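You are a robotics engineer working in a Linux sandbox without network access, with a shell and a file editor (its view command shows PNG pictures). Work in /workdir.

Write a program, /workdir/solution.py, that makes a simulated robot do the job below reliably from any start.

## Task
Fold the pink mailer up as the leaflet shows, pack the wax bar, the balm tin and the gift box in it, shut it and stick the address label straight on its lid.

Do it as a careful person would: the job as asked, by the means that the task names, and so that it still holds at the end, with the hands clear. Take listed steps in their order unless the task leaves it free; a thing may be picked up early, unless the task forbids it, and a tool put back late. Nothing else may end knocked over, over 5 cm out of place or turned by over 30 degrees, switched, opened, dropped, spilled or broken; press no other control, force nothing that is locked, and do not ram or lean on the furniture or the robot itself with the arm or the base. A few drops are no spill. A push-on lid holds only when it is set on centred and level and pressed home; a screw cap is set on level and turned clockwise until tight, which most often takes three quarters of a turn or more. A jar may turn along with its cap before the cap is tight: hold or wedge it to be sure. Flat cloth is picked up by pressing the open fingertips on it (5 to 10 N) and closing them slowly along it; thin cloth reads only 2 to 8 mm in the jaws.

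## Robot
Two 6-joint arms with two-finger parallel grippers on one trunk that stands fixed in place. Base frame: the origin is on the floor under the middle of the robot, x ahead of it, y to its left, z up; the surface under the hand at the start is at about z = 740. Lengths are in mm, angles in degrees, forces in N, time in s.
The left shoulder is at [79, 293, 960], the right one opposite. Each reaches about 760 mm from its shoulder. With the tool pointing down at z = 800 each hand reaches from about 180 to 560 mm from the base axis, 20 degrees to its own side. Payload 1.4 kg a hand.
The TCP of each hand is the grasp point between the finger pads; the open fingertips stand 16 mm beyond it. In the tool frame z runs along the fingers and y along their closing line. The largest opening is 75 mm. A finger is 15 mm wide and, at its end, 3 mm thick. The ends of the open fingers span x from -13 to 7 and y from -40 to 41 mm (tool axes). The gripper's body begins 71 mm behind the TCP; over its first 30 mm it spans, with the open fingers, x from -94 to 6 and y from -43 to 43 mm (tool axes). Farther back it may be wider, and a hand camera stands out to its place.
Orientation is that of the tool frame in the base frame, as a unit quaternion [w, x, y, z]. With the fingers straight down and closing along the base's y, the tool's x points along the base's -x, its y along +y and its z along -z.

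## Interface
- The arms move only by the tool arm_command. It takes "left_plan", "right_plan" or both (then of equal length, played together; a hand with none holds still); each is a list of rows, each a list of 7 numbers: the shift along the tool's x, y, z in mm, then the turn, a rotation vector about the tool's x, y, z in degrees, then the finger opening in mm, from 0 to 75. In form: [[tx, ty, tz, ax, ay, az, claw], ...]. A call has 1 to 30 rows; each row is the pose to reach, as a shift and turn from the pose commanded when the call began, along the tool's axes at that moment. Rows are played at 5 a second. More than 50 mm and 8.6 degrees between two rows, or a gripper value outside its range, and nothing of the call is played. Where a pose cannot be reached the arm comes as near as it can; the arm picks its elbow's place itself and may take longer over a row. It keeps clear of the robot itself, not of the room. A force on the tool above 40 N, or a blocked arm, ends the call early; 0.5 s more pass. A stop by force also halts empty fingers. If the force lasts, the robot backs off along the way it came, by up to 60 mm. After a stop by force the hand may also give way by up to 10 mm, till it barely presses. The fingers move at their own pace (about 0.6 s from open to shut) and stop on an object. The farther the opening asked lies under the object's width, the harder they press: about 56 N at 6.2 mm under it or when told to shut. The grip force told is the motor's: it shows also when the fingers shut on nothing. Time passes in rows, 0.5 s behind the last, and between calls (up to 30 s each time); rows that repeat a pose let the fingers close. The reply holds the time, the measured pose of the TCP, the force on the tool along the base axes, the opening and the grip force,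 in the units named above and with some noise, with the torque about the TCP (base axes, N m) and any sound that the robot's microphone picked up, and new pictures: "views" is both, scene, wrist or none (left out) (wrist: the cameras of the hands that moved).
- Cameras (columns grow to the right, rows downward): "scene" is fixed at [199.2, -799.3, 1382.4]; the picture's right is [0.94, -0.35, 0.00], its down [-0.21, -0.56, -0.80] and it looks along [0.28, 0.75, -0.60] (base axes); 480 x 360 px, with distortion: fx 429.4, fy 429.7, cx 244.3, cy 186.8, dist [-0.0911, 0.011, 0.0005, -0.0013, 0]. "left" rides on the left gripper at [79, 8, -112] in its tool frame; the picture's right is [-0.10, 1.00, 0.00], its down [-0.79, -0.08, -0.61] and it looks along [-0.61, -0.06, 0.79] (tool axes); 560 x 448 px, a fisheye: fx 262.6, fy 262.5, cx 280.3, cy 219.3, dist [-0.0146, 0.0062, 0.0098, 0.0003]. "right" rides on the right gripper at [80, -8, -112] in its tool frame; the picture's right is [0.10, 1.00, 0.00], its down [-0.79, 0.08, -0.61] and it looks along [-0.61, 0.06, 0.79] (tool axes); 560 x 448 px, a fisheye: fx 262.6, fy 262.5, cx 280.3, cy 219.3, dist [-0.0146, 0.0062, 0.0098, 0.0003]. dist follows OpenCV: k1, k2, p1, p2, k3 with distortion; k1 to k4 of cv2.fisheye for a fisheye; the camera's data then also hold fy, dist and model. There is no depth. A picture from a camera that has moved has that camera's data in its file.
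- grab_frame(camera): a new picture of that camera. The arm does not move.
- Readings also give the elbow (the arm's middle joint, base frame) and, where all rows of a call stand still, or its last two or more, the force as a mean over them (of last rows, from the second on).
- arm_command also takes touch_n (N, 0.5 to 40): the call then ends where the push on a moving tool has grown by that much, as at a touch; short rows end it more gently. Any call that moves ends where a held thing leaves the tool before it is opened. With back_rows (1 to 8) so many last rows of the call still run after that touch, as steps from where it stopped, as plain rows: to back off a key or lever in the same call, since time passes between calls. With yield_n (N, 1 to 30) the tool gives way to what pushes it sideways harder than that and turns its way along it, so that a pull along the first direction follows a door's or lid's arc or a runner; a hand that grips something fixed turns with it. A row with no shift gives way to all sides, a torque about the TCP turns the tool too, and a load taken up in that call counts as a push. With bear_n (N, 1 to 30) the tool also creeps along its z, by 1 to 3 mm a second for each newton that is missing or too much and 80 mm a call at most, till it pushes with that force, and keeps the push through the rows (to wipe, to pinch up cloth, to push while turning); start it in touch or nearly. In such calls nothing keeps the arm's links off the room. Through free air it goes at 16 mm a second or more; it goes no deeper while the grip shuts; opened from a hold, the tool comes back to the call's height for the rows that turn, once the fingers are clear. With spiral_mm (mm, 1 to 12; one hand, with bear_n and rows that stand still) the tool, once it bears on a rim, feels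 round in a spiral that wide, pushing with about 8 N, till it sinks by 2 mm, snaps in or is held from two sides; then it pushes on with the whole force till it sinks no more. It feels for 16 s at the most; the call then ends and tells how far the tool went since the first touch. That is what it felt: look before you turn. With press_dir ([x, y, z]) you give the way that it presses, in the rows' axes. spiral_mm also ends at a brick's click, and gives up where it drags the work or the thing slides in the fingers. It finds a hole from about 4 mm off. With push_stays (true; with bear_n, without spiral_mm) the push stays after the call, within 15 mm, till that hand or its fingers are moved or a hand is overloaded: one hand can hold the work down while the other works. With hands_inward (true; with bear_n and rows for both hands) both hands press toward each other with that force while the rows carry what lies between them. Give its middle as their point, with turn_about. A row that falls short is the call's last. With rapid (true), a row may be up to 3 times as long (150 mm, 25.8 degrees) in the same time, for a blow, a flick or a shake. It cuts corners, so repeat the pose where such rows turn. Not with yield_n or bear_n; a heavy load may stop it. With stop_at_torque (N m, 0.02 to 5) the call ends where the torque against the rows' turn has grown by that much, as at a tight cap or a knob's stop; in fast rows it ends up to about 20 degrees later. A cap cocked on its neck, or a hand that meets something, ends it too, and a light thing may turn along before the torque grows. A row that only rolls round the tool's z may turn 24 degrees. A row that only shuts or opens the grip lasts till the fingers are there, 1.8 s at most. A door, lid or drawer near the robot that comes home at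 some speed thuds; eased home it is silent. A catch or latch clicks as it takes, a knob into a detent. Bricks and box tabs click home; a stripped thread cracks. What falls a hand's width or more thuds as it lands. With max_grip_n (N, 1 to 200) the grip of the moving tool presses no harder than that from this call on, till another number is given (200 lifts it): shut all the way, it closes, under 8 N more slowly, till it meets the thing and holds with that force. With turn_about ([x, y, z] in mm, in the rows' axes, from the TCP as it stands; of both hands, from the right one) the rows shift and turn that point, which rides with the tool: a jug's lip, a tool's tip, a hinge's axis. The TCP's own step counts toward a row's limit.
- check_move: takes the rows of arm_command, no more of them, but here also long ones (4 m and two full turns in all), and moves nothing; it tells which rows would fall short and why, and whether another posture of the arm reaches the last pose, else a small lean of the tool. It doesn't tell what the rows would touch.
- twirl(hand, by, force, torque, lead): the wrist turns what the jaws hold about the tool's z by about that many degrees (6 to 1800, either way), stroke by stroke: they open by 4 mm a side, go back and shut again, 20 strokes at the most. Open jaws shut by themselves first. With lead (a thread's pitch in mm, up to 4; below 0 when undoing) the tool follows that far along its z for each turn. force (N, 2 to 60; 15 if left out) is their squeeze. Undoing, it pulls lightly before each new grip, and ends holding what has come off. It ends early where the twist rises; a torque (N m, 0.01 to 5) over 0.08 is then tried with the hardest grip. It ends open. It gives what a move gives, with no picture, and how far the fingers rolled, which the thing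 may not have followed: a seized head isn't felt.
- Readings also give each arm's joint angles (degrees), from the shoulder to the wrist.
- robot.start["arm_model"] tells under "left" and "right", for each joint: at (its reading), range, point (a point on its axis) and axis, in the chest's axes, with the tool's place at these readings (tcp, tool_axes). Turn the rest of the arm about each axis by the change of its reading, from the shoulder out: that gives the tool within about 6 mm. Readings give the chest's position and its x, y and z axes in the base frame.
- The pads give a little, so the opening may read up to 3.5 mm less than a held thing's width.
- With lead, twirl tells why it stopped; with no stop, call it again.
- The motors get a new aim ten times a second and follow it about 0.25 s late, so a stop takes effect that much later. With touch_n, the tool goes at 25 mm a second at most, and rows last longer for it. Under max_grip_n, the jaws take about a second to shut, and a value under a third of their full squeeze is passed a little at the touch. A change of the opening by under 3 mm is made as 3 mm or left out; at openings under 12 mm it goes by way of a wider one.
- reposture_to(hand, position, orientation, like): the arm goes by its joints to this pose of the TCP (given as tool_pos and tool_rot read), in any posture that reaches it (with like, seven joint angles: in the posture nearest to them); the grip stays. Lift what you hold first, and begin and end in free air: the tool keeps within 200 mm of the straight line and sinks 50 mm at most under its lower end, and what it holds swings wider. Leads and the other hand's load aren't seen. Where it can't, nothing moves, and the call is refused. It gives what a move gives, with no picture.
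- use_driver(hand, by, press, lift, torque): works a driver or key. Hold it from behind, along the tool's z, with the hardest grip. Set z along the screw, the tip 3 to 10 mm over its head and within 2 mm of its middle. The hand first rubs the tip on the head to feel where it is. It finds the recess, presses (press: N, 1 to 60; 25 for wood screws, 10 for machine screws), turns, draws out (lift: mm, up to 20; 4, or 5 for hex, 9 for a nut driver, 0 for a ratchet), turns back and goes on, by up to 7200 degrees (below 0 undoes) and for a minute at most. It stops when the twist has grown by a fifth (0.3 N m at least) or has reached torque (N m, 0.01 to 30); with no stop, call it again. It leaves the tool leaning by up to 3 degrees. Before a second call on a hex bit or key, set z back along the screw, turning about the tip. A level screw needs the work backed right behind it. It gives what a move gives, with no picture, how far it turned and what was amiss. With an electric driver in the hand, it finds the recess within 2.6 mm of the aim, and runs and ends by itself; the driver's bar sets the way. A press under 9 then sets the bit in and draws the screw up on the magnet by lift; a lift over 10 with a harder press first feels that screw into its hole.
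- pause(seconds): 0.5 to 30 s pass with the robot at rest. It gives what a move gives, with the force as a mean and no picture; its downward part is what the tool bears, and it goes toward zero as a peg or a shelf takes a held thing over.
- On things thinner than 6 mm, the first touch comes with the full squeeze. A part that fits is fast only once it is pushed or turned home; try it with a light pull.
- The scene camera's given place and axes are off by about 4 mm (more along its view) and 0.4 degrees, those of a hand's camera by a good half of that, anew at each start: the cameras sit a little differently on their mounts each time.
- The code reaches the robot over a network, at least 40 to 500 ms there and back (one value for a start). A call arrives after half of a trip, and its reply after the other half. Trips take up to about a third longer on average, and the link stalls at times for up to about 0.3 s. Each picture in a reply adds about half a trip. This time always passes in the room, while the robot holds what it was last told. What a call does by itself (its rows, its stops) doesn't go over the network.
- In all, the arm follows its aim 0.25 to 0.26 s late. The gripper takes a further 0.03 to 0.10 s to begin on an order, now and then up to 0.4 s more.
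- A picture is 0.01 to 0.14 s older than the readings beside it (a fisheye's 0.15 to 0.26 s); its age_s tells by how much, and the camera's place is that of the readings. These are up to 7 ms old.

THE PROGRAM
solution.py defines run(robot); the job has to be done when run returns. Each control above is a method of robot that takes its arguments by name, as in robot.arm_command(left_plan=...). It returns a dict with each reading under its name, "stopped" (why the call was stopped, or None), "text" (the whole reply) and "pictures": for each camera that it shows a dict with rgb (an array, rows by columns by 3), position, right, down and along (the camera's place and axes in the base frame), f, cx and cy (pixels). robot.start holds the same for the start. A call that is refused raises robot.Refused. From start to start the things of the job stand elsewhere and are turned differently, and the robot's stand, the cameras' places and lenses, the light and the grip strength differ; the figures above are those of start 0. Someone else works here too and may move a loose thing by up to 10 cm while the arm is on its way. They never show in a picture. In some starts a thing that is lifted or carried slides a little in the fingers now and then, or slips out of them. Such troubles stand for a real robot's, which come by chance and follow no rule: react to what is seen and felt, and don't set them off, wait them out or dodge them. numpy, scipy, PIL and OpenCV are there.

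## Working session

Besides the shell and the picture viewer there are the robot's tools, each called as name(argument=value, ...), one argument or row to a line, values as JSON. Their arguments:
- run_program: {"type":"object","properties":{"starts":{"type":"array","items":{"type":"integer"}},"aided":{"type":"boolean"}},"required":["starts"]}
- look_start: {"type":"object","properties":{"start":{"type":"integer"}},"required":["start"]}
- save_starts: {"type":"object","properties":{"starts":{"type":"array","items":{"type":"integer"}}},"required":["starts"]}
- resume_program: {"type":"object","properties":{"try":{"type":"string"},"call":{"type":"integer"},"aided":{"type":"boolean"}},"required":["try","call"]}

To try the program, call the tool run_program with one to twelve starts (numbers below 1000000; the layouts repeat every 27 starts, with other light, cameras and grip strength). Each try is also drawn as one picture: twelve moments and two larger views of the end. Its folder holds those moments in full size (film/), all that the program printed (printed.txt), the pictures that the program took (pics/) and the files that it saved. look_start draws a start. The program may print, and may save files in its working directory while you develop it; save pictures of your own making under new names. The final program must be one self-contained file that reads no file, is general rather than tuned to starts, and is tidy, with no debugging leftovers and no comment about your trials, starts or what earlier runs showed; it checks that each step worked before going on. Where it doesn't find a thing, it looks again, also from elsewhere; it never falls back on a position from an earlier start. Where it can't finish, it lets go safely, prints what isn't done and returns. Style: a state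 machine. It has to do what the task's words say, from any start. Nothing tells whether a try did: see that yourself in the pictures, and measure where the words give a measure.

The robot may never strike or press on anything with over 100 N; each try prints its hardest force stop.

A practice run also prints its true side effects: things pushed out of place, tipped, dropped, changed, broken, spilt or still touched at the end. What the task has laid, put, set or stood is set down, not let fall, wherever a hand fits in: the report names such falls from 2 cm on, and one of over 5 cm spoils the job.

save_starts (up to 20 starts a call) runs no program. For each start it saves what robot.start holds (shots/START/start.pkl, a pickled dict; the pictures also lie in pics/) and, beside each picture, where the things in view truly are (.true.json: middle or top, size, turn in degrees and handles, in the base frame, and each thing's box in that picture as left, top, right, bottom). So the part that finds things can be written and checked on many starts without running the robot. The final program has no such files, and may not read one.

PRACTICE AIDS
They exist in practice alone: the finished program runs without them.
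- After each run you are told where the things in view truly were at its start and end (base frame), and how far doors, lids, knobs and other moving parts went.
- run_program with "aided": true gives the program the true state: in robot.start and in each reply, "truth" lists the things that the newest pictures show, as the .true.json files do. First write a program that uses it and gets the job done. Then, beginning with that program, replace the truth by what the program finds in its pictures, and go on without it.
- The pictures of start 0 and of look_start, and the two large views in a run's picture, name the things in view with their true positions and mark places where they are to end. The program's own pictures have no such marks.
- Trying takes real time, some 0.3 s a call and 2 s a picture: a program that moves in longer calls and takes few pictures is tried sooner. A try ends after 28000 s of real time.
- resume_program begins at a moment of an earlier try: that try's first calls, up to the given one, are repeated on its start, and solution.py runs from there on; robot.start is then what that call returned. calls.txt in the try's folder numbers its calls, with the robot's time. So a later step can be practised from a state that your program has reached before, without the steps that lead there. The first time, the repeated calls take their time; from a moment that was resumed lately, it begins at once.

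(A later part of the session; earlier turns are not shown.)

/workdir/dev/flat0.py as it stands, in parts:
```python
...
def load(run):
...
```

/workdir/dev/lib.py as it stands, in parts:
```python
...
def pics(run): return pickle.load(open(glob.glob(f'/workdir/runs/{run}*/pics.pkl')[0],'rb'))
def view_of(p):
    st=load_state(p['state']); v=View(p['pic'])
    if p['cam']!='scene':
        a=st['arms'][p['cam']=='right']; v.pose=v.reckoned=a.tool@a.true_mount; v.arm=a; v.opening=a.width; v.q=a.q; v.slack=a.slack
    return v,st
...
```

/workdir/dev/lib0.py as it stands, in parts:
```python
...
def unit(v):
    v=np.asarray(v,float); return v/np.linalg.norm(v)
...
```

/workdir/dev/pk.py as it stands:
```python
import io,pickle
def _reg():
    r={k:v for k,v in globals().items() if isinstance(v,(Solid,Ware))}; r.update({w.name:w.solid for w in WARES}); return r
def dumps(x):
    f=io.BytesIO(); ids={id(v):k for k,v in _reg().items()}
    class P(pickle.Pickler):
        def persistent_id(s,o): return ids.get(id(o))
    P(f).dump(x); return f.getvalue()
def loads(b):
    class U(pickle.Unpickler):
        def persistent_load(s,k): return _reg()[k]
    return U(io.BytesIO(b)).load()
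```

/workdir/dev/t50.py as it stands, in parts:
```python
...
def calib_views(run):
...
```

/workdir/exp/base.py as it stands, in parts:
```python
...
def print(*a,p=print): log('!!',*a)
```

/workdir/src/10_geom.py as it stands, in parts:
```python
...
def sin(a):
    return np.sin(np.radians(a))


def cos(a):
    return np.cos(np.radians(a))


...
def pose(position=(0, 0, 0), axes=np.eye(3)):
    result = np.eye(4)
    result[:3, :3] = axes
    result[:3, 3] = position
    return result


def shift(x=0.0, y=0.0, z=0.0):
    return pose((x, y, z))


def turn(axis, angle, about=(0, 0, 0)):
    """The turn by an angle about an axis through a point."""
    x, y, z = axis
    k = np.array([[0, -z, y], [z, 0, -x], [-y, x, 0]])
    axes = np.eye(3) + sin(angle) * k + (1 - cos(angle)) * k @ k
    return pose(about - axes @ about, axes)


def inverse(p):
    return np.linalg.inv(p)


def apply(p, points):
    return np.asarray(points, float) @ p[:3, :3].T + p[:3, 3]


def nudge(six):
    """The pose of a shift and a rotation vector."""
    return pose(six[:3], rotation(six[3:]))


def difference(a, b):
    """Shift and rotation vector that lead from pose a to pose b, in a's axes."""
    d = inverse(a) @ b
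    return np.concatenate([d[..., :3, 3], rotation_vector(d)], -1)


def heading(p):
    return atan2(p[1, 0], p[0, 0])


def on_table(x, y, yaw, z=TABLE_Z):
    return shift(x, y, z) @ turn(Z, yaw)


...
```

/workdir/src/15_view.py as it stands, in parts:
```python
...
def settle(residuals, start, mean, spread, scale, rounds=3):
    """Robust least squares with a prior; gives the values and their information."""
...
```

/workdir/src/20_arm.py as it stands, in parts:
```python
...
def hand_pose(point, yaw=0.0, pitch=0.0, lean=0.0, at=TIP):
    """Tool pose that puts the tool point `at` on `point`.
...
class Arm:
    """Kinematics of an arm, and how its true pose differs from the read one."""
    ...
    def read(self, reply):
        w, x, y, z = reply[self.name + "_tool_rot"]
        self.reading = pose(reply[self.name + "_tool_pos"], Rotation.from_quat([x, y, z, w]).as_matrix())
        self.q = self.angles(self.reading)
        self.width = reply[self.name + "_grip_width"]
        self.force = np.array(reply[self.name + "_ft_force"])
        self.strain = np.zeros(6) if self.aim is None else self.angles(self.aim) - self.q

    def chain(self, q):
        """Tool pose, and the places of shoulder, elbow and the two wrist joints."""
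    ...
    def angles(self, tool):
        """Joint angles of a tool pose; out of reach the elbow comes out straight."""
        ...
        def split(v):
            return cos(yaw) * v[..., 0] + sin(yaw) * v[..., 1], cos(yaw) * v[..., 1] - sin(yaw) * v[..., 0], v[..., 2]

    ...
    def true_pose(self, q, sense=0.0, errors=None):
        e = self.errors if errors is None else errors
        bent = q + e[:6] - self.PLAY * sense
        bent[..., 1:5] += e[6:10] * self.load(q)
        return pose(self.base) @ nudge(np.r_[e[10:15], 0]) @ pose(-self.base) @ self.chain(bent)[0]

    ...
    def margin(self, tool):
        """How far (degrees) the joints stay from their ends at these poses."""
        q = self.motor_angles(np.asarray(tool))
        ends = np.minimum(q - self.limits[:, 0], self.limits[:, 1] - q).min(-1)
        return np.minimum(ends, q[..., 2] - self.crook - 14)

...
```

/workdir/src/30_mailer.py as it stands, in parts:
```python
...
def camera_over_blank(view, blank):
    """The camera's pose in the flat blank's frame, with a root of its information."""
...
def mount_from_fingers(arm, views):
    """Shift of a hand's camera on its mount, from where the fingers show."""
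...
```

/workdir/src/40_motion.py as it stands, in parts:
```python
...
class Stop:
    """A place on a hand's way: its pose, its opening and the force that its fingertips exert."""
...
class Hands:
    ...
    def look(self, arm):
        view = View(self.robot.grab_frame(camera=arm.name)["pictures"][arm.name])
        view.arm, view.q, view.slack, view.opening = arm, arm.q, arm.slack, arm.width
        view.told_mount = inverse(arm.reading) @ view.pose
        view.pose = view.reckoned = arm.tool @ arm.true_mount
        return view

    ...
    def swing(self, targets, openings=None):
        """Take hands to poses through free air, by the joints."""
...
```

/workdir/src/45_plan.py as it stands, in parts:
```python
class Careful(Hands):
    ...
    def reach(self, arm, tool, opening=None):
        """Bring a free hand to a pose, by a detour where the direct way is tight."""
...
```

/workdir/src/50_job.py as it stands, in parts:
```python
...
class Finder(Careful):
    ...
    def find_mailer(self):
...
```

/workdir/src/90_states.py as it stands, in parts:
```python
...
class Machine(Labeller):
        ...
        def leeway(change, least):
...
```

View /workdir/v/a.png

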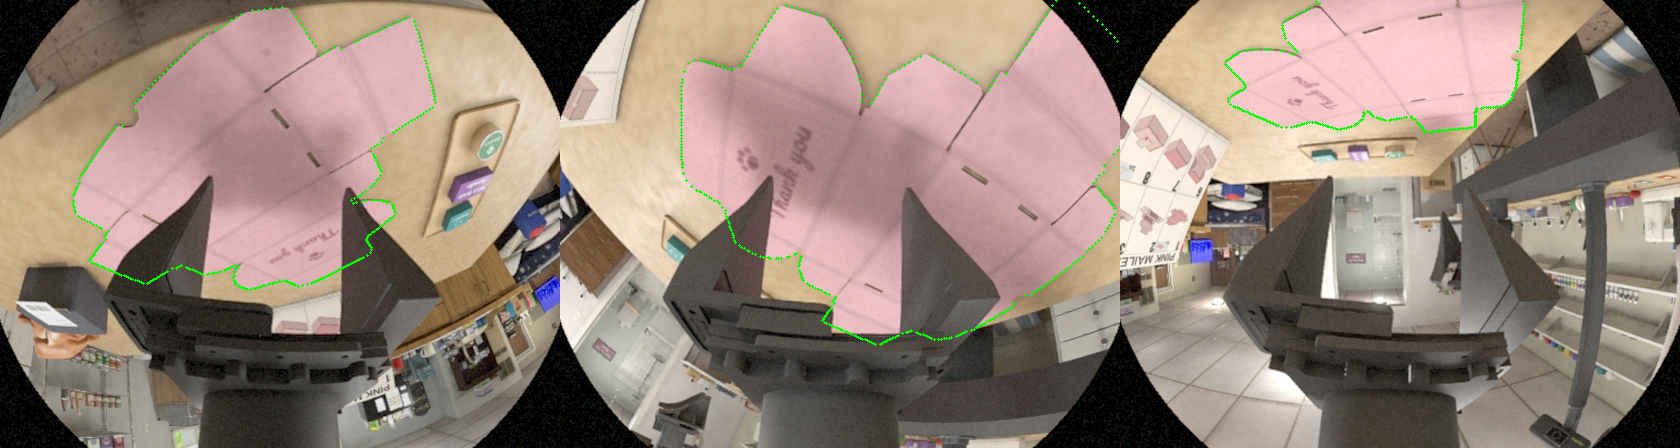

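```bash
cd /workdir && ls -d runs/*/ | while read d; do if grep -q "^calibrated" $d/printed.txt 2>/dev/null && [ -f $d/pics.pkl ]; then echo -n "$(basename $d) "; fi; done; echo; cat > dev/t53.py <<'EOF'
__name__='x'
exec(open('/workdir/dev/t50.py').read())
def data(run):
    f=f'/tmp/cal_{run}.pkl'
    arms,views,box,m=calib_views(run)
    fits=[];mounts={}
    for arm,seen in views.items():
        fits += [(view, *fit) for view in seen if (fit := camera_over_blank(view, box))]
        arm.mount = arm.mount @ nudge(np.mean([difference(arm.mount, view.told_mount) for view in seen], 0))
        mounts[arm] = mount_from_fingers(arm, seen)
    return arms,fits,mounts,box,m
def cal(arms, sights, mounts, blank, SP, rounds=4):
    size = len(Arm.ERROR_MEAN)
    def misses(x):
        frame = blank @ shift(x[-3], x[-2]) @ turn(Z, x[-1])
        parts = []
        for arm, errors in zip(arms, x[:-3].reshape(-1, size)):
            arm.errors = errors
            parts.append((errors[15:18] - mounts[arm]) / 0.5)
        for view, camera, root in sights:
            expected = view.arm.true_pose(view.q, view.slack) @ view.arm.true_mount
            parts.append(root @ difference(frame @ camera, expected))
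        return np.hstack(parts)
    mean = np.r_[Arm.ERROR_MEAN, Arm.ERROR_MEAN, 0, 0, 0]
    spread = np.r_[SP, SP, 50, 50, 20]
    x = settle(misses, mean, mean, spread, 1000, rounds)[0]
    return blank @ shift(x[-3], x[-2]) @ turn(Z, x[-1]), np.sqrt(np.mean(misses(x)**2))
if sys.argv[1:]:
  for run in sys.argv[1:]:
    arms,fits,mounts,box,m=data(run)
    print(run,m['centre'],m['yaw']+90)
    for k in (1,3):
        SP=Arm.ERROR_SPREAD.copy(); SP[:6]*=k
        b,mis=cal(arms,fits,mounts,box,SP)
        print(k,b[:3,3],round(heading(b),1),round(mis,2))
        for a in arms: print('   ',a.errors[:15].round(2))
EOF
python3 dev/t53.py 111_start6 111_start4
```

```text
111_start6 [373.0, -148.0, 741.0] 25.0
1 [ 354.8 -146.9  740. ] 24.6 2.01
    [ 0.4  0.1 -0.3  2.   0.4 -2.8  0.   0.   0.4  0.4 -9.1 -0.1 -4.9  0.3 -0.9]
    [-0.7 -2.6  2.5  9.4 -2.  -1.6  0.1  0.  -0.1  0.7 22.7  0.5 -9.8  0.   0.2]
3 [ 350.4 -155.   740. ] 23.0 2.0
    [ 2.   0.1 -0.4  2.   0.4 -2.9  0.   0.   0.4  0.4 -0.8  0.3 -5.   0.2 -0.9]
    [ -2.3  -3.    2.8   9.5  -2.   -1.5   0.1  -0.   -0.    0.7  14.7   0.6 -10.4  -0.    0.3]
111_start4 [452.0, -150.0, 741.0] 4.0
1 [ 447.  -153.5  740. ] 3.2 0.92
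    [ 0.1  0.7 -0.8  3.6 -1.3  0.8  0.   0.   0.3  0.4  9.3  1.1 -6.8  0.2 -1.4]
    [ 0.4 -1.1  0.8  1.2  1.7  2.2  0.1  0.1  0.4  0.4  3.3 -0.8 -6.4  0.1 -1.1]
3 [ 447.7 -151.5  740. ] 3.5 0.91
    [-0.2  0.9 -0.9  3.7 -1.3  0.7  0.   0.   0.3  0.4  7.4  1.1 -6.8  0.2 -1.4]
    [ 0.7 -1.2  0.9  1.2  1.7  2.3  0.1  0.   0.4  0.4  5.2 -0.9 -6.6  0.  -1. ]
```

```bash
cd /workdir && cat > dev/t54.py <<'EOF'
import sys
runs=sys.argv[1:]; sys.argv=sys.argv[:1]
exec(open('/workdir/dev/t53.py').read())
D={}
for r in runs:
    arms,fits,mounts,box,m=data(r)
    for v,_,_ in fits: v.rgb=v.light=v.pink=None
    D[r]=arms,fits,mounts,box,m
open('/tmp/cal.pkl','wb').write(pickle.dumps({r:([a.__dict__ for a in arms],[(arms.index(v.arm),v.q,v.slack,c,root) for v,c,root in fits],[mounts[a] for a in arms],box,m) for r,(arms,fits,mounts,box,m) in D.items()}))
EOF
ls runs | tail -60 | tr '\n' ' '; grep -l "calibrated" runs/*/printed.txt | tr '\n' ' '; python3 dev/t54.py 111_start1 111_start2 111_start3 111_start4 111_start5 111_start6
```

```text
066_start5 067_start0 067_start17 067_start4 067_start8 068_start0 068_start17 068_start4 069_start0 069_start17 069_start4 070_start0 070_start17 070_start8 071_start0 072_start0 073_start0 074_start0 075_start17 076_start0 077_start0 078_start0 079_start0 080_start0 081_start0 082_start0 083_start0 084_start0 085_start0 086_start0 087_start0 088_start0 089_start0 090_start0 091_start0 092_start0 093_start0 094_start0 095_start0 096_start0 097_start0 098_start0 099_start0 100_start0 101_start0 102_start0 103_start0 104_start0 105_start0 106_start0 107_start0 108_start0 109_start0 110_start0 111_start1 111_start2 111_start3 111_start4 111_start5 111_start6 
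```

```bash
cd /workdir && ls runs/111_start6 | tr '\n' ' '; cat dev/L.sh; grep -l "^calibrated" runs/*/*.txt | tr '\n' ' '; cat > dev/t55.py <<'EOF'
exec(open('/workdir/dev/lib.py').read())
D=pickle.load(open('/tmp/cal.pkl','rb'))
EXT={'none':[], 'gain':[0.03]*6,'len':[5]*4,'tcp':[10]*3,'handrot':[3]*2,'handrot_tcp':[3,3,10,10,10],'sin':[1]*12}
def tp(a,q,sense,e,kind,ex):
    bent=q+e[:6]-a.PLAY*sense
    bent[1:5]+=e[6:10]*a.load(q)
    L,T=a.lengths,a.to_tcp
    if kind=='gain': bent=bent+ex*(q-[20,20,100,50,90,0])
    if kind=='sin': bent=bent+ex[:6]*sin(q)+ex[6:]*cos(q)
    if kind=='len': a.lengths=L+ex
    if kind=='tcp': a.to_tcp=T+ex
    t=pose(a.base) @ nudge(np.r_[e[10:15], 0]) @ pose(-a.base) @ a.chain(bent)[0]
    a.lengths,a.to_tcp=L,T
    if kind=='handrot': t=t@nudge(np.r_[0,0,0,ex,0])
    if kind=='handrot_tcp': t=t@nudge(np.r_[ex[2:],ex[:2],0])
    return t
def fit(r,kind,SP=None,show=True):
    ad,fits,mounts,box,m=D[r]
    arms=[Arm.__new__(Arm) for _ in ad]
    for a,d in zip(arms,ad): a.__dict__.update(d)
    n=21+len(EXT[kind])
    def misses(x):
        frame = box @ shift(x[-3], x[-2]) @ turn(Z, x[-1]); E=x[:-3].reshape(2,n)
        parts=[(E[i,15:18]-mounts[i])/.5 for i in (0,1)]
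        for i,q,s,c,root in fits:
            a=arms[i]; a.errors=E[i,:21]
            parts.append(root@difference(frame@c,tp(a,q,s,E[i,:21],kind,E[i,21:])@a.true_mount))
        return np.hstack(parts)
    me=np.r_[Arm.ERROR_MEAN,np.zeros(n-21)]; sp=np.r_[Arm.ERROR_SPREAD if SP is None else SP,EXT[kind]]
    x=settle(misses,np.r_[me,me,0,0,0],np.r_[me,me,0,0,0],np.r_[sp,sp,50,50,20],1000,3)[0]
    e=misses(x); b=box @ shift(x[-3], x[-2]) @ turn(Z, x[-1])
    print(r[-6:],kind,round(np.sqrt(np.mean(e[6:60]**2)),2),round(np.sqrt(np.mean(e[60:]**2)),2),b[:2,3]-m['centre'][:2],round(heading(b)-m['yaw']-90,1))
    if show:
        np.set_printoptions(precision=2)
        for E in x[:-3].reshape(2,n): print('    ',E[:6],E[10:15],E[21:])
        np.set_printoptions(precision=1)
if __name__=='__main__':
  for kind in EXT: fit('111_start6',kind)
EOF
python3 dev/t55.py
```

```text
calls.txt film film.png log.txt pics pics.pkl printed.txt solution.py state_None.pkl state_end.pkl state_finding_the_mailer+.pkl state_finding_the_mailer.pkl #!/bin/bash
# L.sh run from to [width]
sed -n "$2,$3p" /workdir/runs/$1*/log.txt | sed -E 's/\.0([], ])/\1/g; s/  +/ /g; s/, /,/g' | cut -c1-${4:-170}
runs/004_start0/log.txt runs/004_start13/log.txt runs/006_start13/log.txt runs/018_start0/log.txt runs/018_start13/log.txt runs/018_start15/log.txt runs/018_start16/log.txt runs/052_start0/log.txt runs/052_start1/log.txt runs/052_start15/log.txt runs/052_start17/log.txt runs/052_start5/log.txt runs/052_start8/log.txt runs/053_start0/log.txt runs/053_start17/log.txt runs/053_start5/log.txt runs/053_start8/log.txt runs/054_start0/log.txt runs/054_start17/log.txt runs/054_start5/log.txt runs/054_start8/log.txt runs/068_start0/log.txt runs/068_start17/log.txt runs/068_start4/log.txt runs/069_start0/log.txt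 runs/069_start17/log.txt runs/069_start4/log.txt runs/070_start0/log.txt runs/070_start17/log.txt runs/070_start8/log.txt runs/111_start1/log.txt runs/111_start2/log.txt runs/111_start3/log.txt runs/111_start4/log.txt runs/111_start5/log.txt runs/111_start6/log.txt start6 none 1.19 2.56 [-18.2   1.1] -0.4
     [ 0.4   0.09 -0.32  2.03  0.41 -2.84] [-9.11 -0.1  -4.87  0.27 -0.86] []
     [-0.7  -2.57  2.52  9.44 -1.99 -1.55] [22.68  0.5  -9.79  0.    0.19] []
start6 gain 0.88 2.54 [-18.4   1.6] -0.4
     [ 0.36  0.2   0.27  1.38  0.5  -2.94] [-8.84 -0.83 -3.73 -0.03 -0.98] [ 0.   -0.01 -0.01 -0.    0.    0.  ]
     [-0.72 -2.24  2.5   9.59 -2.04 -1.57] [ 22.42   1.2  -10.65  -0.02   0.21] [-0.    0.01 -0.   -0.   -0.    0.  ]
start6 len 1.03 2.37 [-19.6   1.3] -0.4
     [ 0.41 -0.08 -0.07  1.54  0.33 -2.91] [-9.28 -1.54 -1.39  0.33 -0.9 ] [-0.74 -3.05  1.07 -1.06]
     [-0.72 -1.65  1.74  9.21 -1.98 -1.65] [22.93  1.92 -0.21  0.    0.24] [-7.09 -3.3   3.53  4.44]
start6 tcp 1.18 2.53 [-17.6   1.7] -0.3
     [ 0.38  0.17 -0.41  2.11  0.41 -2.84] [-8.73  0.46 -5.72  0.25 -0.88] [-0.76 -0.02 -0.9 ]
     [-0.7  -2.26  2.25  9.48 -1.95 -1.88] [22.26 -0.1  -8.57  0.1   0.17] [-3.27  1.53  2.  ]
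start6 handrot 1.19 2.55 [-18.2   1.1] -0.4
     [ 0.41  0.1  -0.33  2.03  0.41 -2.82] [-9.1  -0.04 -4.89  0.27 -0.87] [0.06 0.03]
     [-0.69 -2.58  2.53  9.48 -2.   -1.55] [ 22.67   0.44 -10.47   0.04   0.14] [0.07 0.48]
start6 handrot_tcp 1.18 2.53 [-17.5   1.7] -0.4
     [ 0.37  0.13 -0.41  2.13  0.41 -2.85] [-8.73  0.4  -5.65  0.3  -0.84] [ 0.11 -0.34 -1.4  -0.21 -1.37]
     [-0.71 -2.25  2.26  9.47 -1.95 -1.89] [22.26 -0.04 -8.46  0.09  0.18] [-0.23 -0.2  -3.63  1.94  1.73]
start6 sin 0.86 2.18 [-17.7   4. ] 0.2
     [ 0.1   0.11  0.09  1.6   0.2  -2.96] [-12.24  -1.32  -3.97  -0.02  -1.05] [-0.18 -0.33  0.26 -0.16  0.26  0.27 -0.16  0.34  0.64 -0.17 -0.05  0.07]
     [-1.23 -0.67  0.63 12.54 -0.54 -1.6 ] [ 25.78   1.55 -10.25  -0.17   0.22] [ 0.29 -0.53  2.31 -2.32 -1.66  0.07  1.06 -2.   -0.4  -2.41 -0.3  -0.04]
```

```bash
cd /workdir && cat > dev/t56.py <<'EOF'
__name__='x'
exec(open('/workdir/dev/t55.py').read())
EXT.update(len=[40]*4,tcp=[40]*3)
SP=Arm.ERROR_SPREAD.copy(); SP[:6]*=3; SP[10:13]=50
for k in ('none','len','tcp'): fit('111_start6',k,SP)
ad,fits,mounts,box,m=D['111_start6']
print(ad[1]['limits'])
a=Arm.__new__(Arm); a.__dict__.update(ad[1]); a.errors=Arm.ERROR_MEAN*0; a.errors[15:18]=mounts[1]
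B=on_table(373,-148,25)
for i,q,s,c,root in fits[9:]:
    true=B@c@inverse(a.true_mount); rd=a.chain(q)[0]
    print(q,'dpos',true[:3,3]-rd[:3,3],'drot',np.degrees(Rotation.from_matrix(true[:3,:3]@rd[:3,:3].T).as_rotvec()),'dq',a.angles(true)-q, a.angles(shift(-40)@true)-q)
EOF
python3 dev/t56.py; sed -n 38,46p runs/111_start6/calls.txt | cut -c1-250
```

```text
start6 none 1.19 2.55 [-9.2  4.4] 0.0
     [ 0.03  0.12 -0.38  2.06  0.41 -2.86] [-3.12  1.25 -4.99  0.27 -0.86] []
     [-0.34 -3.09  2.74  9.54 -1.99 -1.54] [ 33.33   2.39 -10.64  -0.05   0.31] []
start6 len 1.03 2.36 [-10.2   4.5] -0.0
     [ 0.06 -0.08 -0.07  1.52  0.33 -2.93] [-2.62 -0.15 -1.19  0.35 -0.89] [-0.77 -3.12  1.21 -1.1 ]
     [-0.37 -2.11  2.15  9.06 -1.97 -1.63] [33.78  3.68  0.89 -0.    0.31] [-7.33 -3.    4.59  5.28]
start6 tcp 1.18 2.52 [-8.9  4.6] -0.0
     [ 0.04  0.22 -0.49  2.16  0.41 -2.87] [-2.75  1.7  -5.92  0.25 -0.89] [-0.78 -0.04 -0.94]
     [-0.37 -2.78  2.49  9.59 -1.96 -1.89] [32.65  1.67 -9.68  0.04  0.28] [-3.21  1.64  1.59]
[[-148.  173.]
 [ -88.  118.]
 [   2.  175.]
 [ -88.   88.]
 [   2.  178.]
 [-118.  118.]]
[ 24.4  19.2 103.3  55.7  90.2  -5.2] dpos [ -2.8 -18.1   0.4] drot [-1.7  9.9  1.3] dq [-3.4  7.  -7.8 10.6 -2.  -4.7] [-0.9 -0.6  3.   7.3 -2.4 -2.3]
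[ 41.   -0.7 135.6  17.   95.9  57.7] dpos [  4.3 -32.4 -24.2] drot [-5.1  8.9  2.4] dq [-7.1  7.1 -4.2  6.9 -5.  -8.1] [-2.   0.3  3.   6.6 -3.4 -3.3]
[ 47.9  38.3  88.2  48.  100.    1.7] dpos [  9.5 -36.7  -4.7] drot [-5.9  8.7  1.5] dq [-5.   5.5 -6.9 10.7 -2.1 -6.5] [-1.1 -0.2  3.2  6.9 -2.4 -2.6]
[ 26.1  19.9 108.2  27.6  67.1 -83.3] dpos [ -5.6 -18.2 -23.4] drot [-2.9  9.8  2.3] dq [-3.1  7.3 -8.1 13.  -3.  -5.1] [-0.5 -0.1  2.9  8.3 -2.5 -2.3]
[  21.4   28.4  108.1   18.7   82.4 -106.7] dpos [ -9.9 -12.5 -25. ] drot [-2.3 10.1  2.3] dq [-2.2  5.9 -7.6 12.6 -2.8 -3.8] [-0.1 -1.   3.7  7.8 -2.3 -1.7]
[ 19.9  24.2 117.9  10.4  64.5 -32.4] dpos [ -9.5 -15.  -18.1] drot [-1.9  9.7  2.2] dq [-2.5  6.5 -7.7 12.9 -3.  -4.3] [-0.4 -0.2  3.3  7.6 -2.4 -2.1]
[ 32.4  29.3 106.9  50.8  78.1  10.6] dpos [  2.  -24.2   8.2] drot [-2.8  9.2  0.9] dq [-4.2  6.1 -7.8 12.2 -1.1 -5.6] [-0.9 -0.4  3.   7.2 -2.  -2.4]
[ 16.1  21.4 113.7  38.   75.5 -68. ] dpos [-10.5 -10.2  -8.1] drot [-0.6 10.2  1.7] dq [-2.1  7.  -8.  12.1 -2.1 -3.9] [-0.4 -0.3  3.   7.8 -2.2 -2.1]
[ -12.9   28.3   85.3   78.9   46.6 -110.7] dpos [-8.5 12.4  4.9] drot [3.9 8.1 0.4] dq [ 0.8  5.6 -7.3 10.7 -2.1 -0.4] [-0.6 -2.9  5.8  7.4 -1.6 -2.2]
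38 67.7 s grab_frame
39 69.9 s arm_command
40 75.6 s arm_command
41 75.7 s grab_frame
42 76.2 s grab_frame
43 77.1 s grab_frame
44 77.6 s grab_frame
45 79.1 s reposture_to
46 80.6 s reposture_to
```

```bash
cd /workdir && cat > dev/t51.py <<'EOF'
exec(open('/workdir/dev/lib.py').read())
for f in sorted(glob.glob('/workdir/shots/*/start.pkl'),key=lambda f:int(f.split('/')[-2]))[:8]:
    s=pickle.load(open(f,'rb'))
    print(f.split('/')[-2],end=' ')
    for n in ('left','right'):
        a=Arm(n,s); print(a.base,a.q,end=' | ')
    print()
P=pics('111_start6')
for p in P[18:23]:
    v,st=view_of(p); a=st['arms'][1]; print(p['n'],a.q,a.strain,a.force,p['pic'].get('age_s'))
EOF
python3 dev/t51.py
```

```text
0 [ 59.9 299.9 960. ] [21.5 21.1 85.2 73.7 90.4 20.9] | [  59.9 -300.1  960. ] [29.3 12.5 87.2 80.3 90.4 28.7] | 
1 [ 60.1 300.1 959.9] [-41.1  22.6  82.9  74.   90.5 -40.4] | [  60.1 -299.9  959.9] [-30.2  23.6  81.4  74.2  90.7 -29.4] | 
2 [ 60.  300.3 959.8] [32.7 18.3 88.9 72.7 89.3 31.9] | [  60.  -299.7  959.8] [40.6  9.4 86.3 84.3 89.7 39.5] | 
3 [ 60.  300.  959.9] [29.7 13.3 84.2 82.2 89.4 29.2] | [  60.  -300.   959.9] [-35.1  23.7  81.   74.7  90.2 -34.4] | 
4 [ 59.8 300.  960. ] [-27.6   6.6 104.1  70.1  90.7 -27.1] | [  59.8 -300.   960. ] [18.7 17.  90.8 72.4 89.3 18.2] | 
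5 [ 60.  300.2 960. ] [-30.4   5.3  96.6  78.4  90.6 -29.8] | [  60.  -299.8  960. ] [-38.5  23.2  81.9  74.2  90.2 -37.7] | 
6 [ 60.  300.2 959.9] [-28.1   6.9 103.7  70.   90.3 -27.5] | [  60.  -299.8  959.9] [14.  10.7 86.8 80.1 89.3 13.7] | 
7 [ 59.9 300.1 959.9] [-35.6   5.4  94.2  80.3  90.5 -34.9] | [  59.9 -299.9  959.9] [-33.2  23.9  80.8  74.5  90.7 -32.7] | 
38 [ 16.1  21.4 113.7  38.   75.5 -68. ] [-0.4 -1.2  0.4 -0.6 -0.7 -0.9] [1.7 0.2 0. ] 0.194
41 [ -12.9   28.3   85.3   78.9   46.6 -110.7] [-0.3  1.  -0.8  1.6 -0.9 -0.5] [-2.6  2.3 -1. ] 0.164
42 [ -12.9   28.3   85.3   78.9   46.6 -110.7] [-0.3  1.  -0.8  1.6 -0.9 -0.5] [-2.6  2.3 -1. ] 0.212
43 [ -12.9   28.3   85.3   78.9   46.6 -110.7] [-0.3  1.  -0.8  1.6 -0.9 -0.5] [-2.6  2.3 -1. ] 0.163
44 [ -12.9   28.3   85.3   78.9   46.6 -110.7] [-0.3  1.  -0.8  1.6 -0.9 -0.5] [-2.6  2.3 -1. ] 0.191
```

```bash
cd /workdir && cat > dev/t56.py <<'EOF'
__name__='x'
exec(open('/workdir/dev/t55.py').read())
SP=Arm.ERROR_SPREAD.copy(); SP[:6]*=3; SP[10:13]=50; SP[13:15]=3
ad,fits,mounts,box,m=D['111_start6']
for k in range(9,18):
    D['start6']=ad,fits[:k]+fits[k+1:],mounts,box,m
    print(k,end=' ');fit('start6','none',SP,k==17)
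SP[15:]*=5
D['start6']=ad,fits,[mounts[0],mounts[1]+[0,0,0]],box,m
fit('start6','none',SP)
for r in D: fit(r,'none',SP)
EOF
python3 dev/t56.py
```

```text
9 start6 none 1.19 2.65 [-9.   4.4] 0.1
10 start6 none 1.19 2.31 [-8.2  4.1] 0.1
11 start6 none 1.19 2.24 [-9.4  4.4] -0.1
12 start6 none 1.19 2.62 [-9.1  4.5] 0.0
13 start6 none 1.19 2.41 [-9.6  4.5] 0.0
14 start6 none 1.19 2.34 [-8.5  4.5] 0.1
15 start6 none 1.19 2.62 [-8.8  4.5] 0.1
16 start6 none 1.19 2.65 [-9.2  4.3] 0.0
17 start6 none 1.19 1.95 [-11.6   3.4] -0.2
     [ 0.2   0.13 -0.38  2.06  0.4  -2.85] [-4.15  1.18 -5.    0.26 -0.88] []
     [-0.18 -2.5   5.15  6.58 -2.   -1.24] [36.71  3.45  0.22  0.22  0.02] []
start6 none 1.19 2.54 [-9.3  4.4] 0.0
     [ 0.02  0.05 -0.39  2.08  0.41 -2.86] [-3.29  1.21 -4.95  0.34 -0.82] []
     [-0.32 -3.21  2.79  9.53 -1.99 -1.19] [ 33.57   2.36 -10.53  -0.1    0.41] []
start1 none 1.09 0.81 [0.7 1. ] -0.5
     [-0.34  0.32 -0.52  1.18 -1.85  1.55] [ 3.82  3.88 -6.51  0.24 -1.5 ] []
     [-0.29 -0.59  0.7   0.97 -0.66  5.3 ] [ 7.43  0.14 -4.79 -0.13 -1.09] []
start2 none 0.83 0.9 [-3.   0.3] 0.0
     [-0.61 -0.64  0.5   1.59 -3.29  1.59] [ 7.98  4.68 -2.28  0.53 -0.56] []
     [-0.41 -0.48  1.27  0.92 -0.48 -0.22] [ 7.05  4.06 -2.73 -0.02 -1.23] []
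start3 none 1.21 0.96 [-5.9 -0.2] 0.3
     [ 0.13 -0.61 -0.38  4.59 -1.04 -0.23] [11.92  0.67 -9.09  0.96 -1.02] []
     [ 0.36 -0.64  0.69  1.09  0.04  2.79] [ 3.98 -2.44 -2.85 -0.22 -0.65] []
start4 none 0.9 0.87 [-1.7 -1.8] -0.8
     [ 0.14  1.04 -0.95  3.71 -1.33  0.92] [12.7   3.04 -7.18  0.04 -1.62] []
     [ 0.41 -1.17  0.92  1.23  1.69  2.36] [ 6.96  0.71 -6.77  0.07 -1.1 ] []
start5 none 0.93 0.99 [ 0.6 -3.7] 0.6
     [-0.25 -0.67  0.54  2.42 -0.61  1.5 ] [13.83 -4.2  -3.72  0.5  -0.59] []
     [-0.15 -0.4   1.15 -1.56 -1.3  -2.17] [ 1.53 -3.07  1.38 -0.22 -0.89] []
start6 none 1.19 2.54 [-9.3  4.4] 0.0
     [ 0.02  0.05 -0.39  2.08  0.41 -2.86] [-3.29  1.21 -4.95  0.34 -0.82] []
     [-0.32 -3.21  2.79  9.53 -1.99 -1.19] [ 33.57   2.36 -10.53  -0.1    0.41] []
start6 none 1.19 2.54 [-9.3  4.4] 0.0
     [ 0.02  0.05 -0.39  2.08  0.41 -2.86] [-3.29  1.21 -4.95  0.34 -0.82] []
     [-0.32 -3.21  2.79  9.53 -1.99 -1.19] [ 33.57   2.36 -10.53  -0.1    0.41] []
```

```bash
cd /workdir && cat > dev/t56.py <<'EOF'
__name__='x'
exec(open('/workdir/dev/t55.py').read())
SP=Arm.ERROR_SPREAD.copy(); SP[:6]*=3; SP[10:13]=50
tp0=tp
def tp(a,q,sense,e,kind,ex):
    if kind=='pre':
        q=a.angles(pose(e[10:13])@a.chain(q)[0]); e=e.copy(); e[10:13]=0
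    if kind=='aff':
        t=tp0(a,q,sense,e,kind,ex); return pose(ex.reshape(3,3)@(t[:3,3]-[380,0,850]))@t
    return tp0(a,q,sense,e,kind,ex)
EXT.update(pre=[],aff=[.05]*9)
for r in D: fit(r,'pre',SP,r[-1] in '36')
fit('111_start6','aff',SP)
EOF
python3 dev/t56.py
```

```text
start1 pre 1.09 0.8 [ -9.7 -12.8] -1.0
start2 pre 0.75 0.83 [-12.9 -27.5] -1.7
start3 pre 0.87 0.9 [-26.  -23.9] -1.7
     [ 2.   -1.07  1.28  3.49 -0.97 -0.5 ] [  7.91 -14.63  -5.31   0.8   -0.92] []
     [-1.69 -0.76  0.67  1.05  0.07  2.71] [-22.92 -14.46  -2.64  -0.28  -0.47] []
start4 pre 0.86 0.86 [-14.3 -21.6] -2.4
start5 pre 0.92 0.92 [-21.3 -23.6] 0.7
start6 pre 1.19 2.51 [-7.9  3.4] -1.5
     [ 1.56  0.1  -0.3   2.01  0.45 -2.87] [10.1   8.49 -5.03  0.25 -0.92] []
     [-1.89 -3.15  3.35  9.49 -2.03 -1.5 ] [ 32.36  10.07 -12.19   0.09  -0.41] []
start6 aff 1.03 1.48 [-12.3   5. ] -0.4
     [ 0.4  -0.33 -0.28  2.09  0.46 -2.94] [-3.    2.59 -5.48  0.31 -0.72] [-0.01  0.    0.   -0.   -0.01 -0.01  0.   -0.    0.  ]
     [-0.04 -1.19  3.61  7.03 -2.23 -1.13] [35.23  1.43 -0.72 -0.13  0.2 ] [-0.04  0.04 -0.03 -0.   -0.01 -0.01  0.01 -0.01  0.02]
```

```bash
cd /workdir && cat exp/x.py | head -30; echo ----; cat exp/base.py exp/full.py; sed -n 48,62p dev/devlib.py; cat dev/build.py
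```

```text
def experiment(j):
    j.tucking_the_flap_in()
    for _ in range(2):
        j.inspect(*j.arms,unsure=['lid','tuck']); _LAST.clear(); j.note('after'); j.call('pause',seconds=15)
----
class Job(Aided,Machine):
    TRIES=3
    def reached(j,state):
        j.state=state and state.__name__; mark(j,str(j.state)+(str(len(j.packed)) if j.state=='packing' else ''))
    def tracked(j,fit):
        r=j.robot; seen={}; fresh=set(); an=dict(fit.angles); e=''
        for p in r.pics[-len(fit.sights):]:
            seen.update({k:t for n,t in p['truth'].items() for k in [NAMES.get(n[12:])] if k in p['fresh']}); fresh|=set(p['fresh'])
        an.update({k:r.ang[k] for k in fresh})
        if len(seen)>2:
            B=true_box(seen,an)
            if not hasattr(j,'gauge'): j.gauge=j.box@inverse(B)
            e=difference(j.gauge@B,fit.box)[[0,1,5]]
        last=_LAST.setdefault('fit',{})
        ks=[k for k in PANELS if k in an and (abs(fit.angles.get(k,0)-an[k])>4 and k not in j.locked or abs(fit.angles.get(k,0)-last.get(k,0))>4)]; last.update({k:fit.angles.get(k,0) for k in ks})
        log(f'[{r.n}] seen',I([*fit.box[:2,3],heading(fit.box)]),e,f'sh{fit.share():.2f}',' '.join(f'{short(k)}={fit.angles.get(k,0):.0f}'+(f'/{an[k]:.0f}' if k in fresh else '') for k in ks))
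    def located(j,w,at,m,share):
        t=j.robot.truth.get(w.name if w else 'address label'); e=''
        if t and hasattr(j,'gauge'): e=np.r_[apply(at,(0,0,w.size[2]/2 if w else 0))-apply(j.gauge,t['centre']),wrap(heading(at)-heading(j.gauge)-t['yaw'],90)*(not(w and w.round))],t['tilt']
        log('    at',w.name[:4] if w else 'label',I(apply(inverse(j.box),at[:3,3])),m,share,*e)
def print(*a,p=print): log('!!',*a)
def experiment(j):
    if getattr(j,'state',None):
        first=getattr(j,j.state); j.__class__=type('J',(Job,),dict(finding_the_mailer=lambda s:first))
    j.work()
def run(robot):
    t0=time.time()
    if RESUME:
        n,st,truth,ang=loads(zlib.decompress(base64.b64decode(RESUME))); rec=Rec(robot,n); rec.truth={**truth,**rec.truth}; rec.ang={**ang,**rec.ang}
        j=Job.__new__(Job); j.arms=[Arm.__new__(Arm),Arm.__new__(Arm)]; j.left,j.right=j.arms
        for a,d in zip(j.arms,st.pop('_arms')): a.__dict__.update(d)
        j.__dict__.update(st); j.robot=rec; j.reply=robot.start
    else:
        rec=Rec(robot); j=Job(rec)
    rec.job=j
    try: experiment(j)
    except Exception: log("".join([l for l in traceback.format_exc().splitlines(True) if "~~" not in l and "^^" not in l][-5:])); print("CRASH")
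    mark(j,'end'); log('real',time.time()-t0,'cpu',time.process_time(),'pics',len(rec.pics))
    pickle.dump(rec.pics,open('pics.pkl','wb'))
_LAST={}; DRY=0
#!/usr/bin/env python3
# build.py experiment.py [run mark]
import sys,glob,base64,zlib,pickle,io
src=''.join(open(f).read() for f in sorted(glob.glob('/workdir/src/*.py')))
res=None
if len(sys.argv)>2:
    if sys.argv[3].isdigit():
        sys.path.insert(0,'/workdir/dev'); import lib
        p=[p for p in pickle.load(open(glob.glob(f'/workdir/runs/{sys.argv[2]}*/pics.pkl')[0],'rb')) if p['n']==int(sys.argv[3])][0]
        b=lib.dumps((p['n'],lib.loads(p['state']),p['truth'],p['ang']))
    else: b=open(glob.glob(f'/workdir/runs/{sys.argv[2]}*/state_{sys.argv[3]}.pkl')[0],'rb').read()
    res=base64.b64encode(zlib.compress(b)).decode(); U=type('U',(pickle.Unpickler,),dict(persistent_load=lambda s,k:k)); print('resume at call',U(io.BytesIO(b)).load()[0])
open('/workdir/solution.py','w').write(src+''.join(open('/workdir/'+f).read() for f in ('dev/pk.py','dev/devlib.py','exp/base.py'))+f'RESUME={res!r}\n'+open(sys.argv[1]).read())
compile(open('/workdir/solution.py').read(),'solution.py','exec')
```

```bash
cd /workdir && cat src/40_motion.py src/45_plan.py
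```

```text
# ---------------------------------------------------------------- moving

class Trouble(Exception):
    """A step did not go as it should."""


class NoRoom(Trouble):
    """There is no clear way for a hand."""


class Slipped(Trouble):
    """What the hand carried has left it."""


class Stop:
    """A place on a hand's way: its pose, its opening and the force that its fingertips exert."""

    def __init__(self, tool, opening=None, push=(0, 0, 0), angles=None):
        self.tool, self.opening, self.push, self.angles = tool, opening, push, angles or {}


def between(first, last, part):
    """The pose part of the way along the fingertips' straight line."""
    return first @ pose(TIP) @ nudge(difference(first @ pose(TIP), last @ pose(TIP)) * part) @ pose(-TIP)


def eased(run):
    """The rows after the first of a run (rows by arms by values), slowed down toward its end."""
    sizes = np.abs(np.diff(run[..., :6], axis=0) / [1, 1, 1, 2, 2, 2]).max((1, 2)) + 1e-3
    left, rows = np.r_[np.cumsum(sizes[::-1])[::-1], 0], np.arange(len(run))
    marks = [float(rows[-1])]
    while marks[-1] > 1e-6:
        way = np.interp(marks[-1], rows, left)
        marks.append(max(marks[-1] - 1, np.interp(-(way + 0.15 + np.sqrt(1.2 * way)), -left, rows)))
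    return np.apply_along_axis(lambda values: np.interp(marks[-2::-1], rows, values), 0, run)


class Hands:
    """Moves both arms to true poses and takes pictures."""

    def __init__(self, robot):
        self.robot = robot
        self.left, self.right = self.arms = [Arm(name, robot.start) for name in ("left", "right")]
        self.reply = robot.start
        self.clicks = 0
        self.touched = set()    # the folds that the fingers have worked on since the last look

    def call(self, control, **arguments):
        self.reply = getattr(self.robot, control)(**arguments)
        for arm in self.arms:
            arm.read(self.reply)
        self.clicks += sum(line.count("click") for line in self.reply["text"].splitlines() if line.startswith("heard"))
        return self.reply

    def look(self, arm):
        view = View(self.robot.grab_frame(camera=arm.name)["pictures"][arm.name])
        view.arm, view.q, view.slack, view.opening = arm, arm.q, arm.slack, arm.width
        view.told_mount = inverse(arm.reading) @ view.pose
        view.pose = view.reckoned = arm.tool @ arm.true_mount
        return view

    def set_aim(self, arm, aim):
        """Give the motors an aim outright, or the nearest that they accept; after this it is known exactly."""
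        for part in (0, 0.15, 0.3, 0.6, 1):
            arm.aim = between(aim, arm.reading, part)
            x, y, z, w = Rotation.from_matrix(arm.aim[:3, :3]).as_quat().tolist()
            with suppress(self.robot.Refused):
                return self.call("reposture_to", hand=arm.name, position=arm.aim[:3, 3].tolist(),
                                 orientation=[w, x, y, z], like=np.insert(arm.angles(arm.aim), 2, 0).tolist())
        raise Trouble(f"the {arm.name} arm takes no aim")

    def reposture(self, arm, tool):
        arm.wanted, arm.sense, arm.push = arm.motor_angles(tool), np.zeros(6), np.zeros(3)
        self.set_aim(arm, arm.chain(arm.wanted)[0])

    def drive(self, plans, openings=None, pushes=None, **options):
        """Play runs of motor angles, openings and forces, five a second."""
        openings = {arm: np.atleast_1d(run) for arm, run in (openings or {}).items()}
        pushes = {arm: np.atleast_2d(run) for arm, run in (pushes or {}).items()}
        count = max(len(run) for runs in (plans, openings, pushes) for run in runs.values())

        def padded(run):
            return np.asarray(run, float)[np.minimum(np.arange(count), len(run) - 1)]

        tracks = {}
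        for arm in {**plans, **openings, **pushes}:
            q = np.clip(padded(plans.get(arm, [arm.wanted])), arm.limits[:, 0] + 3, arm.limits[:, 1] - 3)
            tracks[arm] = ([arm.aim, *arm.aims(q, padded(pushes.get(arm, [arm.push])))],
                           padded(openings.get(arm, [arm.opening])))
        rows = []
        for i in range(count):
            sixes = {arm: difference(aims[i], aims[i + 1]) for arm, (aims, _) in tracks.items()}
            size = max(max(np.linalg.norm(s[:3]) / 48, np.linalg.norm(s[3:]) / 8, 1e-6) for s in sixes.values())
            rows += [{arm: (aims[i] @ nudge(sixes[arm] * part), widths[i]) for arm, (aims, widths) in tracks.items()}
                     for part in steps(0, 1, 1 / size)]
        while rows:
            turns = [max(np.linalg.norm(difference(arm.aim, row[arm][0])[3:]) for arm in row) for row in rows[:30]]
            count = np.sum(np.maximum.accumulate(turns) < 160)
            part, rows = rows[:count], rows[count:]
            arguments = {arm.name + "_plan": [[*difference(arm.aim, row[arm][0]).tolist(), float(row[arm][1])]
                                              for row in part] for arm in tracks}
            for arm in tracks:
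                arm.aim, arm.opening = part[-1][arm]
            reply = self.call("arm_command", **arguments, **options)
            short = [float(way) for way in re.findall(r"short by ([\d.]+) mm", reply["text"])]
            why = reply["stopped"] or ("out of reach" if sum(short) > 25 else "")
            slipped = "left the tool" in why
            for arm in self.arms:
                if why and arm not in tracks:       # a stop takes the aim from both arms
                    self.set_aim(arm, arm.aim)
            if slipped and not any(arm.held for arm in tracks):      # a fold gave way between the fingers
                done = int(re.search(r"\d+", why + " 30").group())
                for arm in tracks:
                    self.set_aim(arm, part[:done][-1][arm][0])
                rows = part[min(done, len(part) - 1):] + rows
            elif why:
                for arm in tracks:
                    self.reposture(arm, arm.tool)
                raise (Slipped if slipped else Trouble)(f"the arm was stopped: {why}")
            elif short:
                for arm in tracks:
                    self.set_aim(arm, arm.aim)

    def play(self, runs, **options):
        """Play rows of motor angles, opening and force for each arm, with a gentle end."""
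        rows = eased(np.stack([[np.r_[arm.wanted, arm.opening, arm.push], *run] for arm, run in runs.items()], 1))
        self.drive(*[{arm: rows[:, i, part] for i, arm in enumerate(runs)} for part in (slice(6), 6, slice(7, 10))],
                   **options)

    def together(self, ways, stride=20.0, twist=5.0, **options):
        """Take hands along straight lines through their stops, in step with each other."""
        runs = {arm: [] for arm in ways}
        last = {arm: (arm.goal, np.r_[arm.opening, arm.push]) for arm in ways}
        for stops in zip(*ways.values()):
            stops = [stop if isinstance(stop, Stop) else Stop(stop) for stop in stops]
            sixes = [difference(last[arm][0] @ pose(TIP), stop.tool @ pose(TIP)) for arm, stop in zip(ways, stops)]
            size = max(max(np.linalg.norm(six[:3]) / stride, np.linalg.norm(six[3:]) / twist, 1) for six in sixes)
            for arm, stop in zip(ways, stops):
                self.touched.update(stop.angles)
                tool, rest = last[arm]
                last[arm] = stop.tool, np.r_[rest[0] if stop.opening is None else stop.opening, stop.push]
                parts = steps(0, 1, 1 / size)
                angles = arm.motor_angles(np.array([between(tool, stop.tool, part) for part in parts]))
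                runs[arm] += list(np.c_[angles, rest + np.outer(parts, last[arm][1] - rest)])
        self.play(runs, **options)

    def move(self, arm, *stops, **options):
        self.together({arm: stops}, **options)

    def swing(self, targets, openings=None):
        """Take hands to poses through free air, by the joints."""
        changes = {arm: arm.motor_angles(tool) - arm.wanted for arm, tool in targets.items()}
        size = np.abs(np.array([*changes.values()]) / [4, 4, 5, 6, 6, 7]).max() + 1e-6
        self.play({arm: [np.r_[arm.wanted + change * part, (openings or {}).get(arm, arm.opening), 0, 0, 0]
                         for part in steps(0, 1, 1 / size)] for arm, change in changes.items()})
        for arm, change in changes.items():
            arm.learn_friction(np.abs(change) > 4)

    def press(self, arm, force):
        """Build up a force on what the fingertips touch."""
        self.drive({}, pushes={arm: np.linspace(arm.push, force, 4)[1:]})

    def insist(self, arms, direction, most, tolerance=2.0):
        """Push harder along a direction until the fingertips have got there; gives what is still missing."""
        for attempt in range(6):
            missing = {arm: (apply(arm.goal, TIP) - apply(arm.tool, TIP)) @ direction for arm in arms}
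            more = {arm: min(way / (direction @ arm.compliance() @ direction), most - arm.push @ direction, 3)
                    for arm, way in missing.items() if way > tolerance}
            if max(more.values(), default=0) < 0.2 or attempt == 5:
                return max(missing.values())
            self.drive({}, pushes={arm: arm.push + np.outer(steps(0, force, 1), direction) for arm, force in more.items()})

    def steer(self, ways, **options):
        """Take hands from stop to stop, and make up by force for what their fingertips fall short."""
        extra = {arm: np.zeros(3) for arm in ways}
        for stops in zip(*ways.values()):
            self.together({arm: [Stop(stop.tool, stop.opening, stop.push + extra[arm], stop.angles)]
                           for arm, stop in zip(ways, stops)}, stride=3, **options)
            self.note(('steer', *[arm.push.round(1).tolist() for arm in ways]))
            for arm in ways:
                missing = apply(arm.goal, TIP) - apply(arm.tool, TIP)
                if np.linalg.norm(missing) > 24:
                    raise Trouble(f"the {arm.name} hand is held up")
                extra[arm] += 0.7 * np.linalg.solve(arm.compliance() + np.eye(3), missing)
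                extra[arm] *= min(1, 4 / (np.linalg.norm(extra[arm]) + 1e-9))

    def grip(self, arm, opening, **options):
        self.drive({}, {arm: [opening] * 2}, **options)


class Careful(Hands):
    """Chooses among ways by how clear they keep of the room, the mailer and the other arm."""

    AMPLE = 12.0

    def __init__(self, robot):
        super().__init__(robot)
        self.box = None         # the mailer's frame
        self.angles = {}        # its folds
        self.things = {}        # placed solids of what else is on the table

    def other(self, arm):
        return self.left if arm is self.right else self.right

    def leeway(self, arm, stops, beat=-np.inf):
        """The least room (mm) at any of the stops; the search ends once it is down to `beat`."""
        other, least = self.other(arm), self.AMPLE
        for margin in arm.margin([stop.tool for stop in stops]):
            least = min(least, 3 * (margin - 3))
        partner = arm_solids(other, other.goal, other.opening)
        opening, angles = arm.opening, dict(self.angles)
        for stop in stops:
            if least <= beat:
                break
            opening = opening if stop.opening is None else stop.opening
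            angles.update(stop.angles)
            solids, boards = arm_solids(arm, stop.tool, opening), mailer_solids(self.box, angles)
            fingers = {name: solids.pop(name) for name in list(solids) if name.startswith(("tip", "finger"))}
            standing = {name: board for name, board in boards.items()
                        if name not in stop.angles and apply(board[1], board[0].middle)[2] > TABLE_Z + 5}
            least = gap({**solids, **fingers}, {**partner, **PLATFORM}, least + 8)[0] - 8
            least = gap(solids, {**boards, **TABLE, **self.things}, least)[0]
            least = gap(fingers, {**standing, **self.things}, least - 6)[0] + 6
        return least

    def roomiest(self, arm, way, *choices, least=-5.0):
        """The choices, preferred ones first, for which way(*choice) leaves the most room."""
        best, most = None, -np.inf
        for choice in itertools.product(*choices):
            room = self.leeway(arm, way(*choice), most + 1)
            if room > most + 1:
                best, most = choice, room
        if most < least:
            raise NoRoom(f"there is no room for the {arm.name} hand")
        return best

    def reach(self, arm, tool, opening=None):
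        """Bring a free hand to a pose, by a detour where the direct way is tight."""
        opening = arm.opening if opening is None else opening

        def corners(rise, back, out):
            aside = shift(-back, arm.side * out, rise)
            return [self.reachable(arm, aside @ end) for end in (arm.goal, tool) if rise or back or out] + [tool]

        def way(*detour):
            qs = [arm.wanted, *arm.motor_angles(np.array(corners(*detour)))]
            return [Stop(arm.true_pose(a + (b - a) * part), opening) for a, b in zip(qs, qs[1:])
                    for part in steps(0, 1, 1 / (np.abs((b - a) / [4, 5, 6, 8, 10, 15]).max() + 1e-6))]

        least = min(self.leeway(arm, [Stop(arm.goal, opening)]), 0) - 5
        for corner in corners(*self.roomiest(arm, way, (0, 60, 130), (0, 60), (0, 80), least=least)):
            self.swing({arm: corner}, {arm: opening})

    def reachable(self, arm, tool, about=TIP, margin=8.0):
        """The pose, with the fingers swung away from the shoulder as far as the reach asks."""
        point = apply(tool, about)
        axis = unit(np.cross(point - arm.base, Z))
        options = np.array([turn(axis, angle, point) @ tool for angle in range(0, 60, 2)])
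        return options[np.argmax(np.minimum(arm.margin(options), margin) - 0.3 * np.arange(len(options)))]
```

```bash
cd /workdir && cat > exp/x.py <<'EOF'
def experiment(j):
    j.find_mailer()
    arm=j.right; rng=np.random.default_rng(1)
    j.swing({j.left:hand_pose((330,400,930),10,10)})
    n=0
    while n<45:
        t=hand_pose(j.box[:3,3]+rng.uniform([-130,-220,70],[130,170,190]),rng.uniform(-40,130),rng.uniform(-10,45),rng.uniform(-40,40))
        if arm.margin(t)<6 or j.leeway(arm,[Stop(t)])<11: continue
        cam=t@arm.mount
        d=unit(apply(j.box,(60,0,0))-cam[:3,3])@cam[:3,2]
        if d<0.75: continue
        try: j.reach(arm,t,75)
        except Trouble: continue
        j.look(arm); n+=1
EOF
python3 dev/build.py exp/x.py
```

```text
(no output)
```

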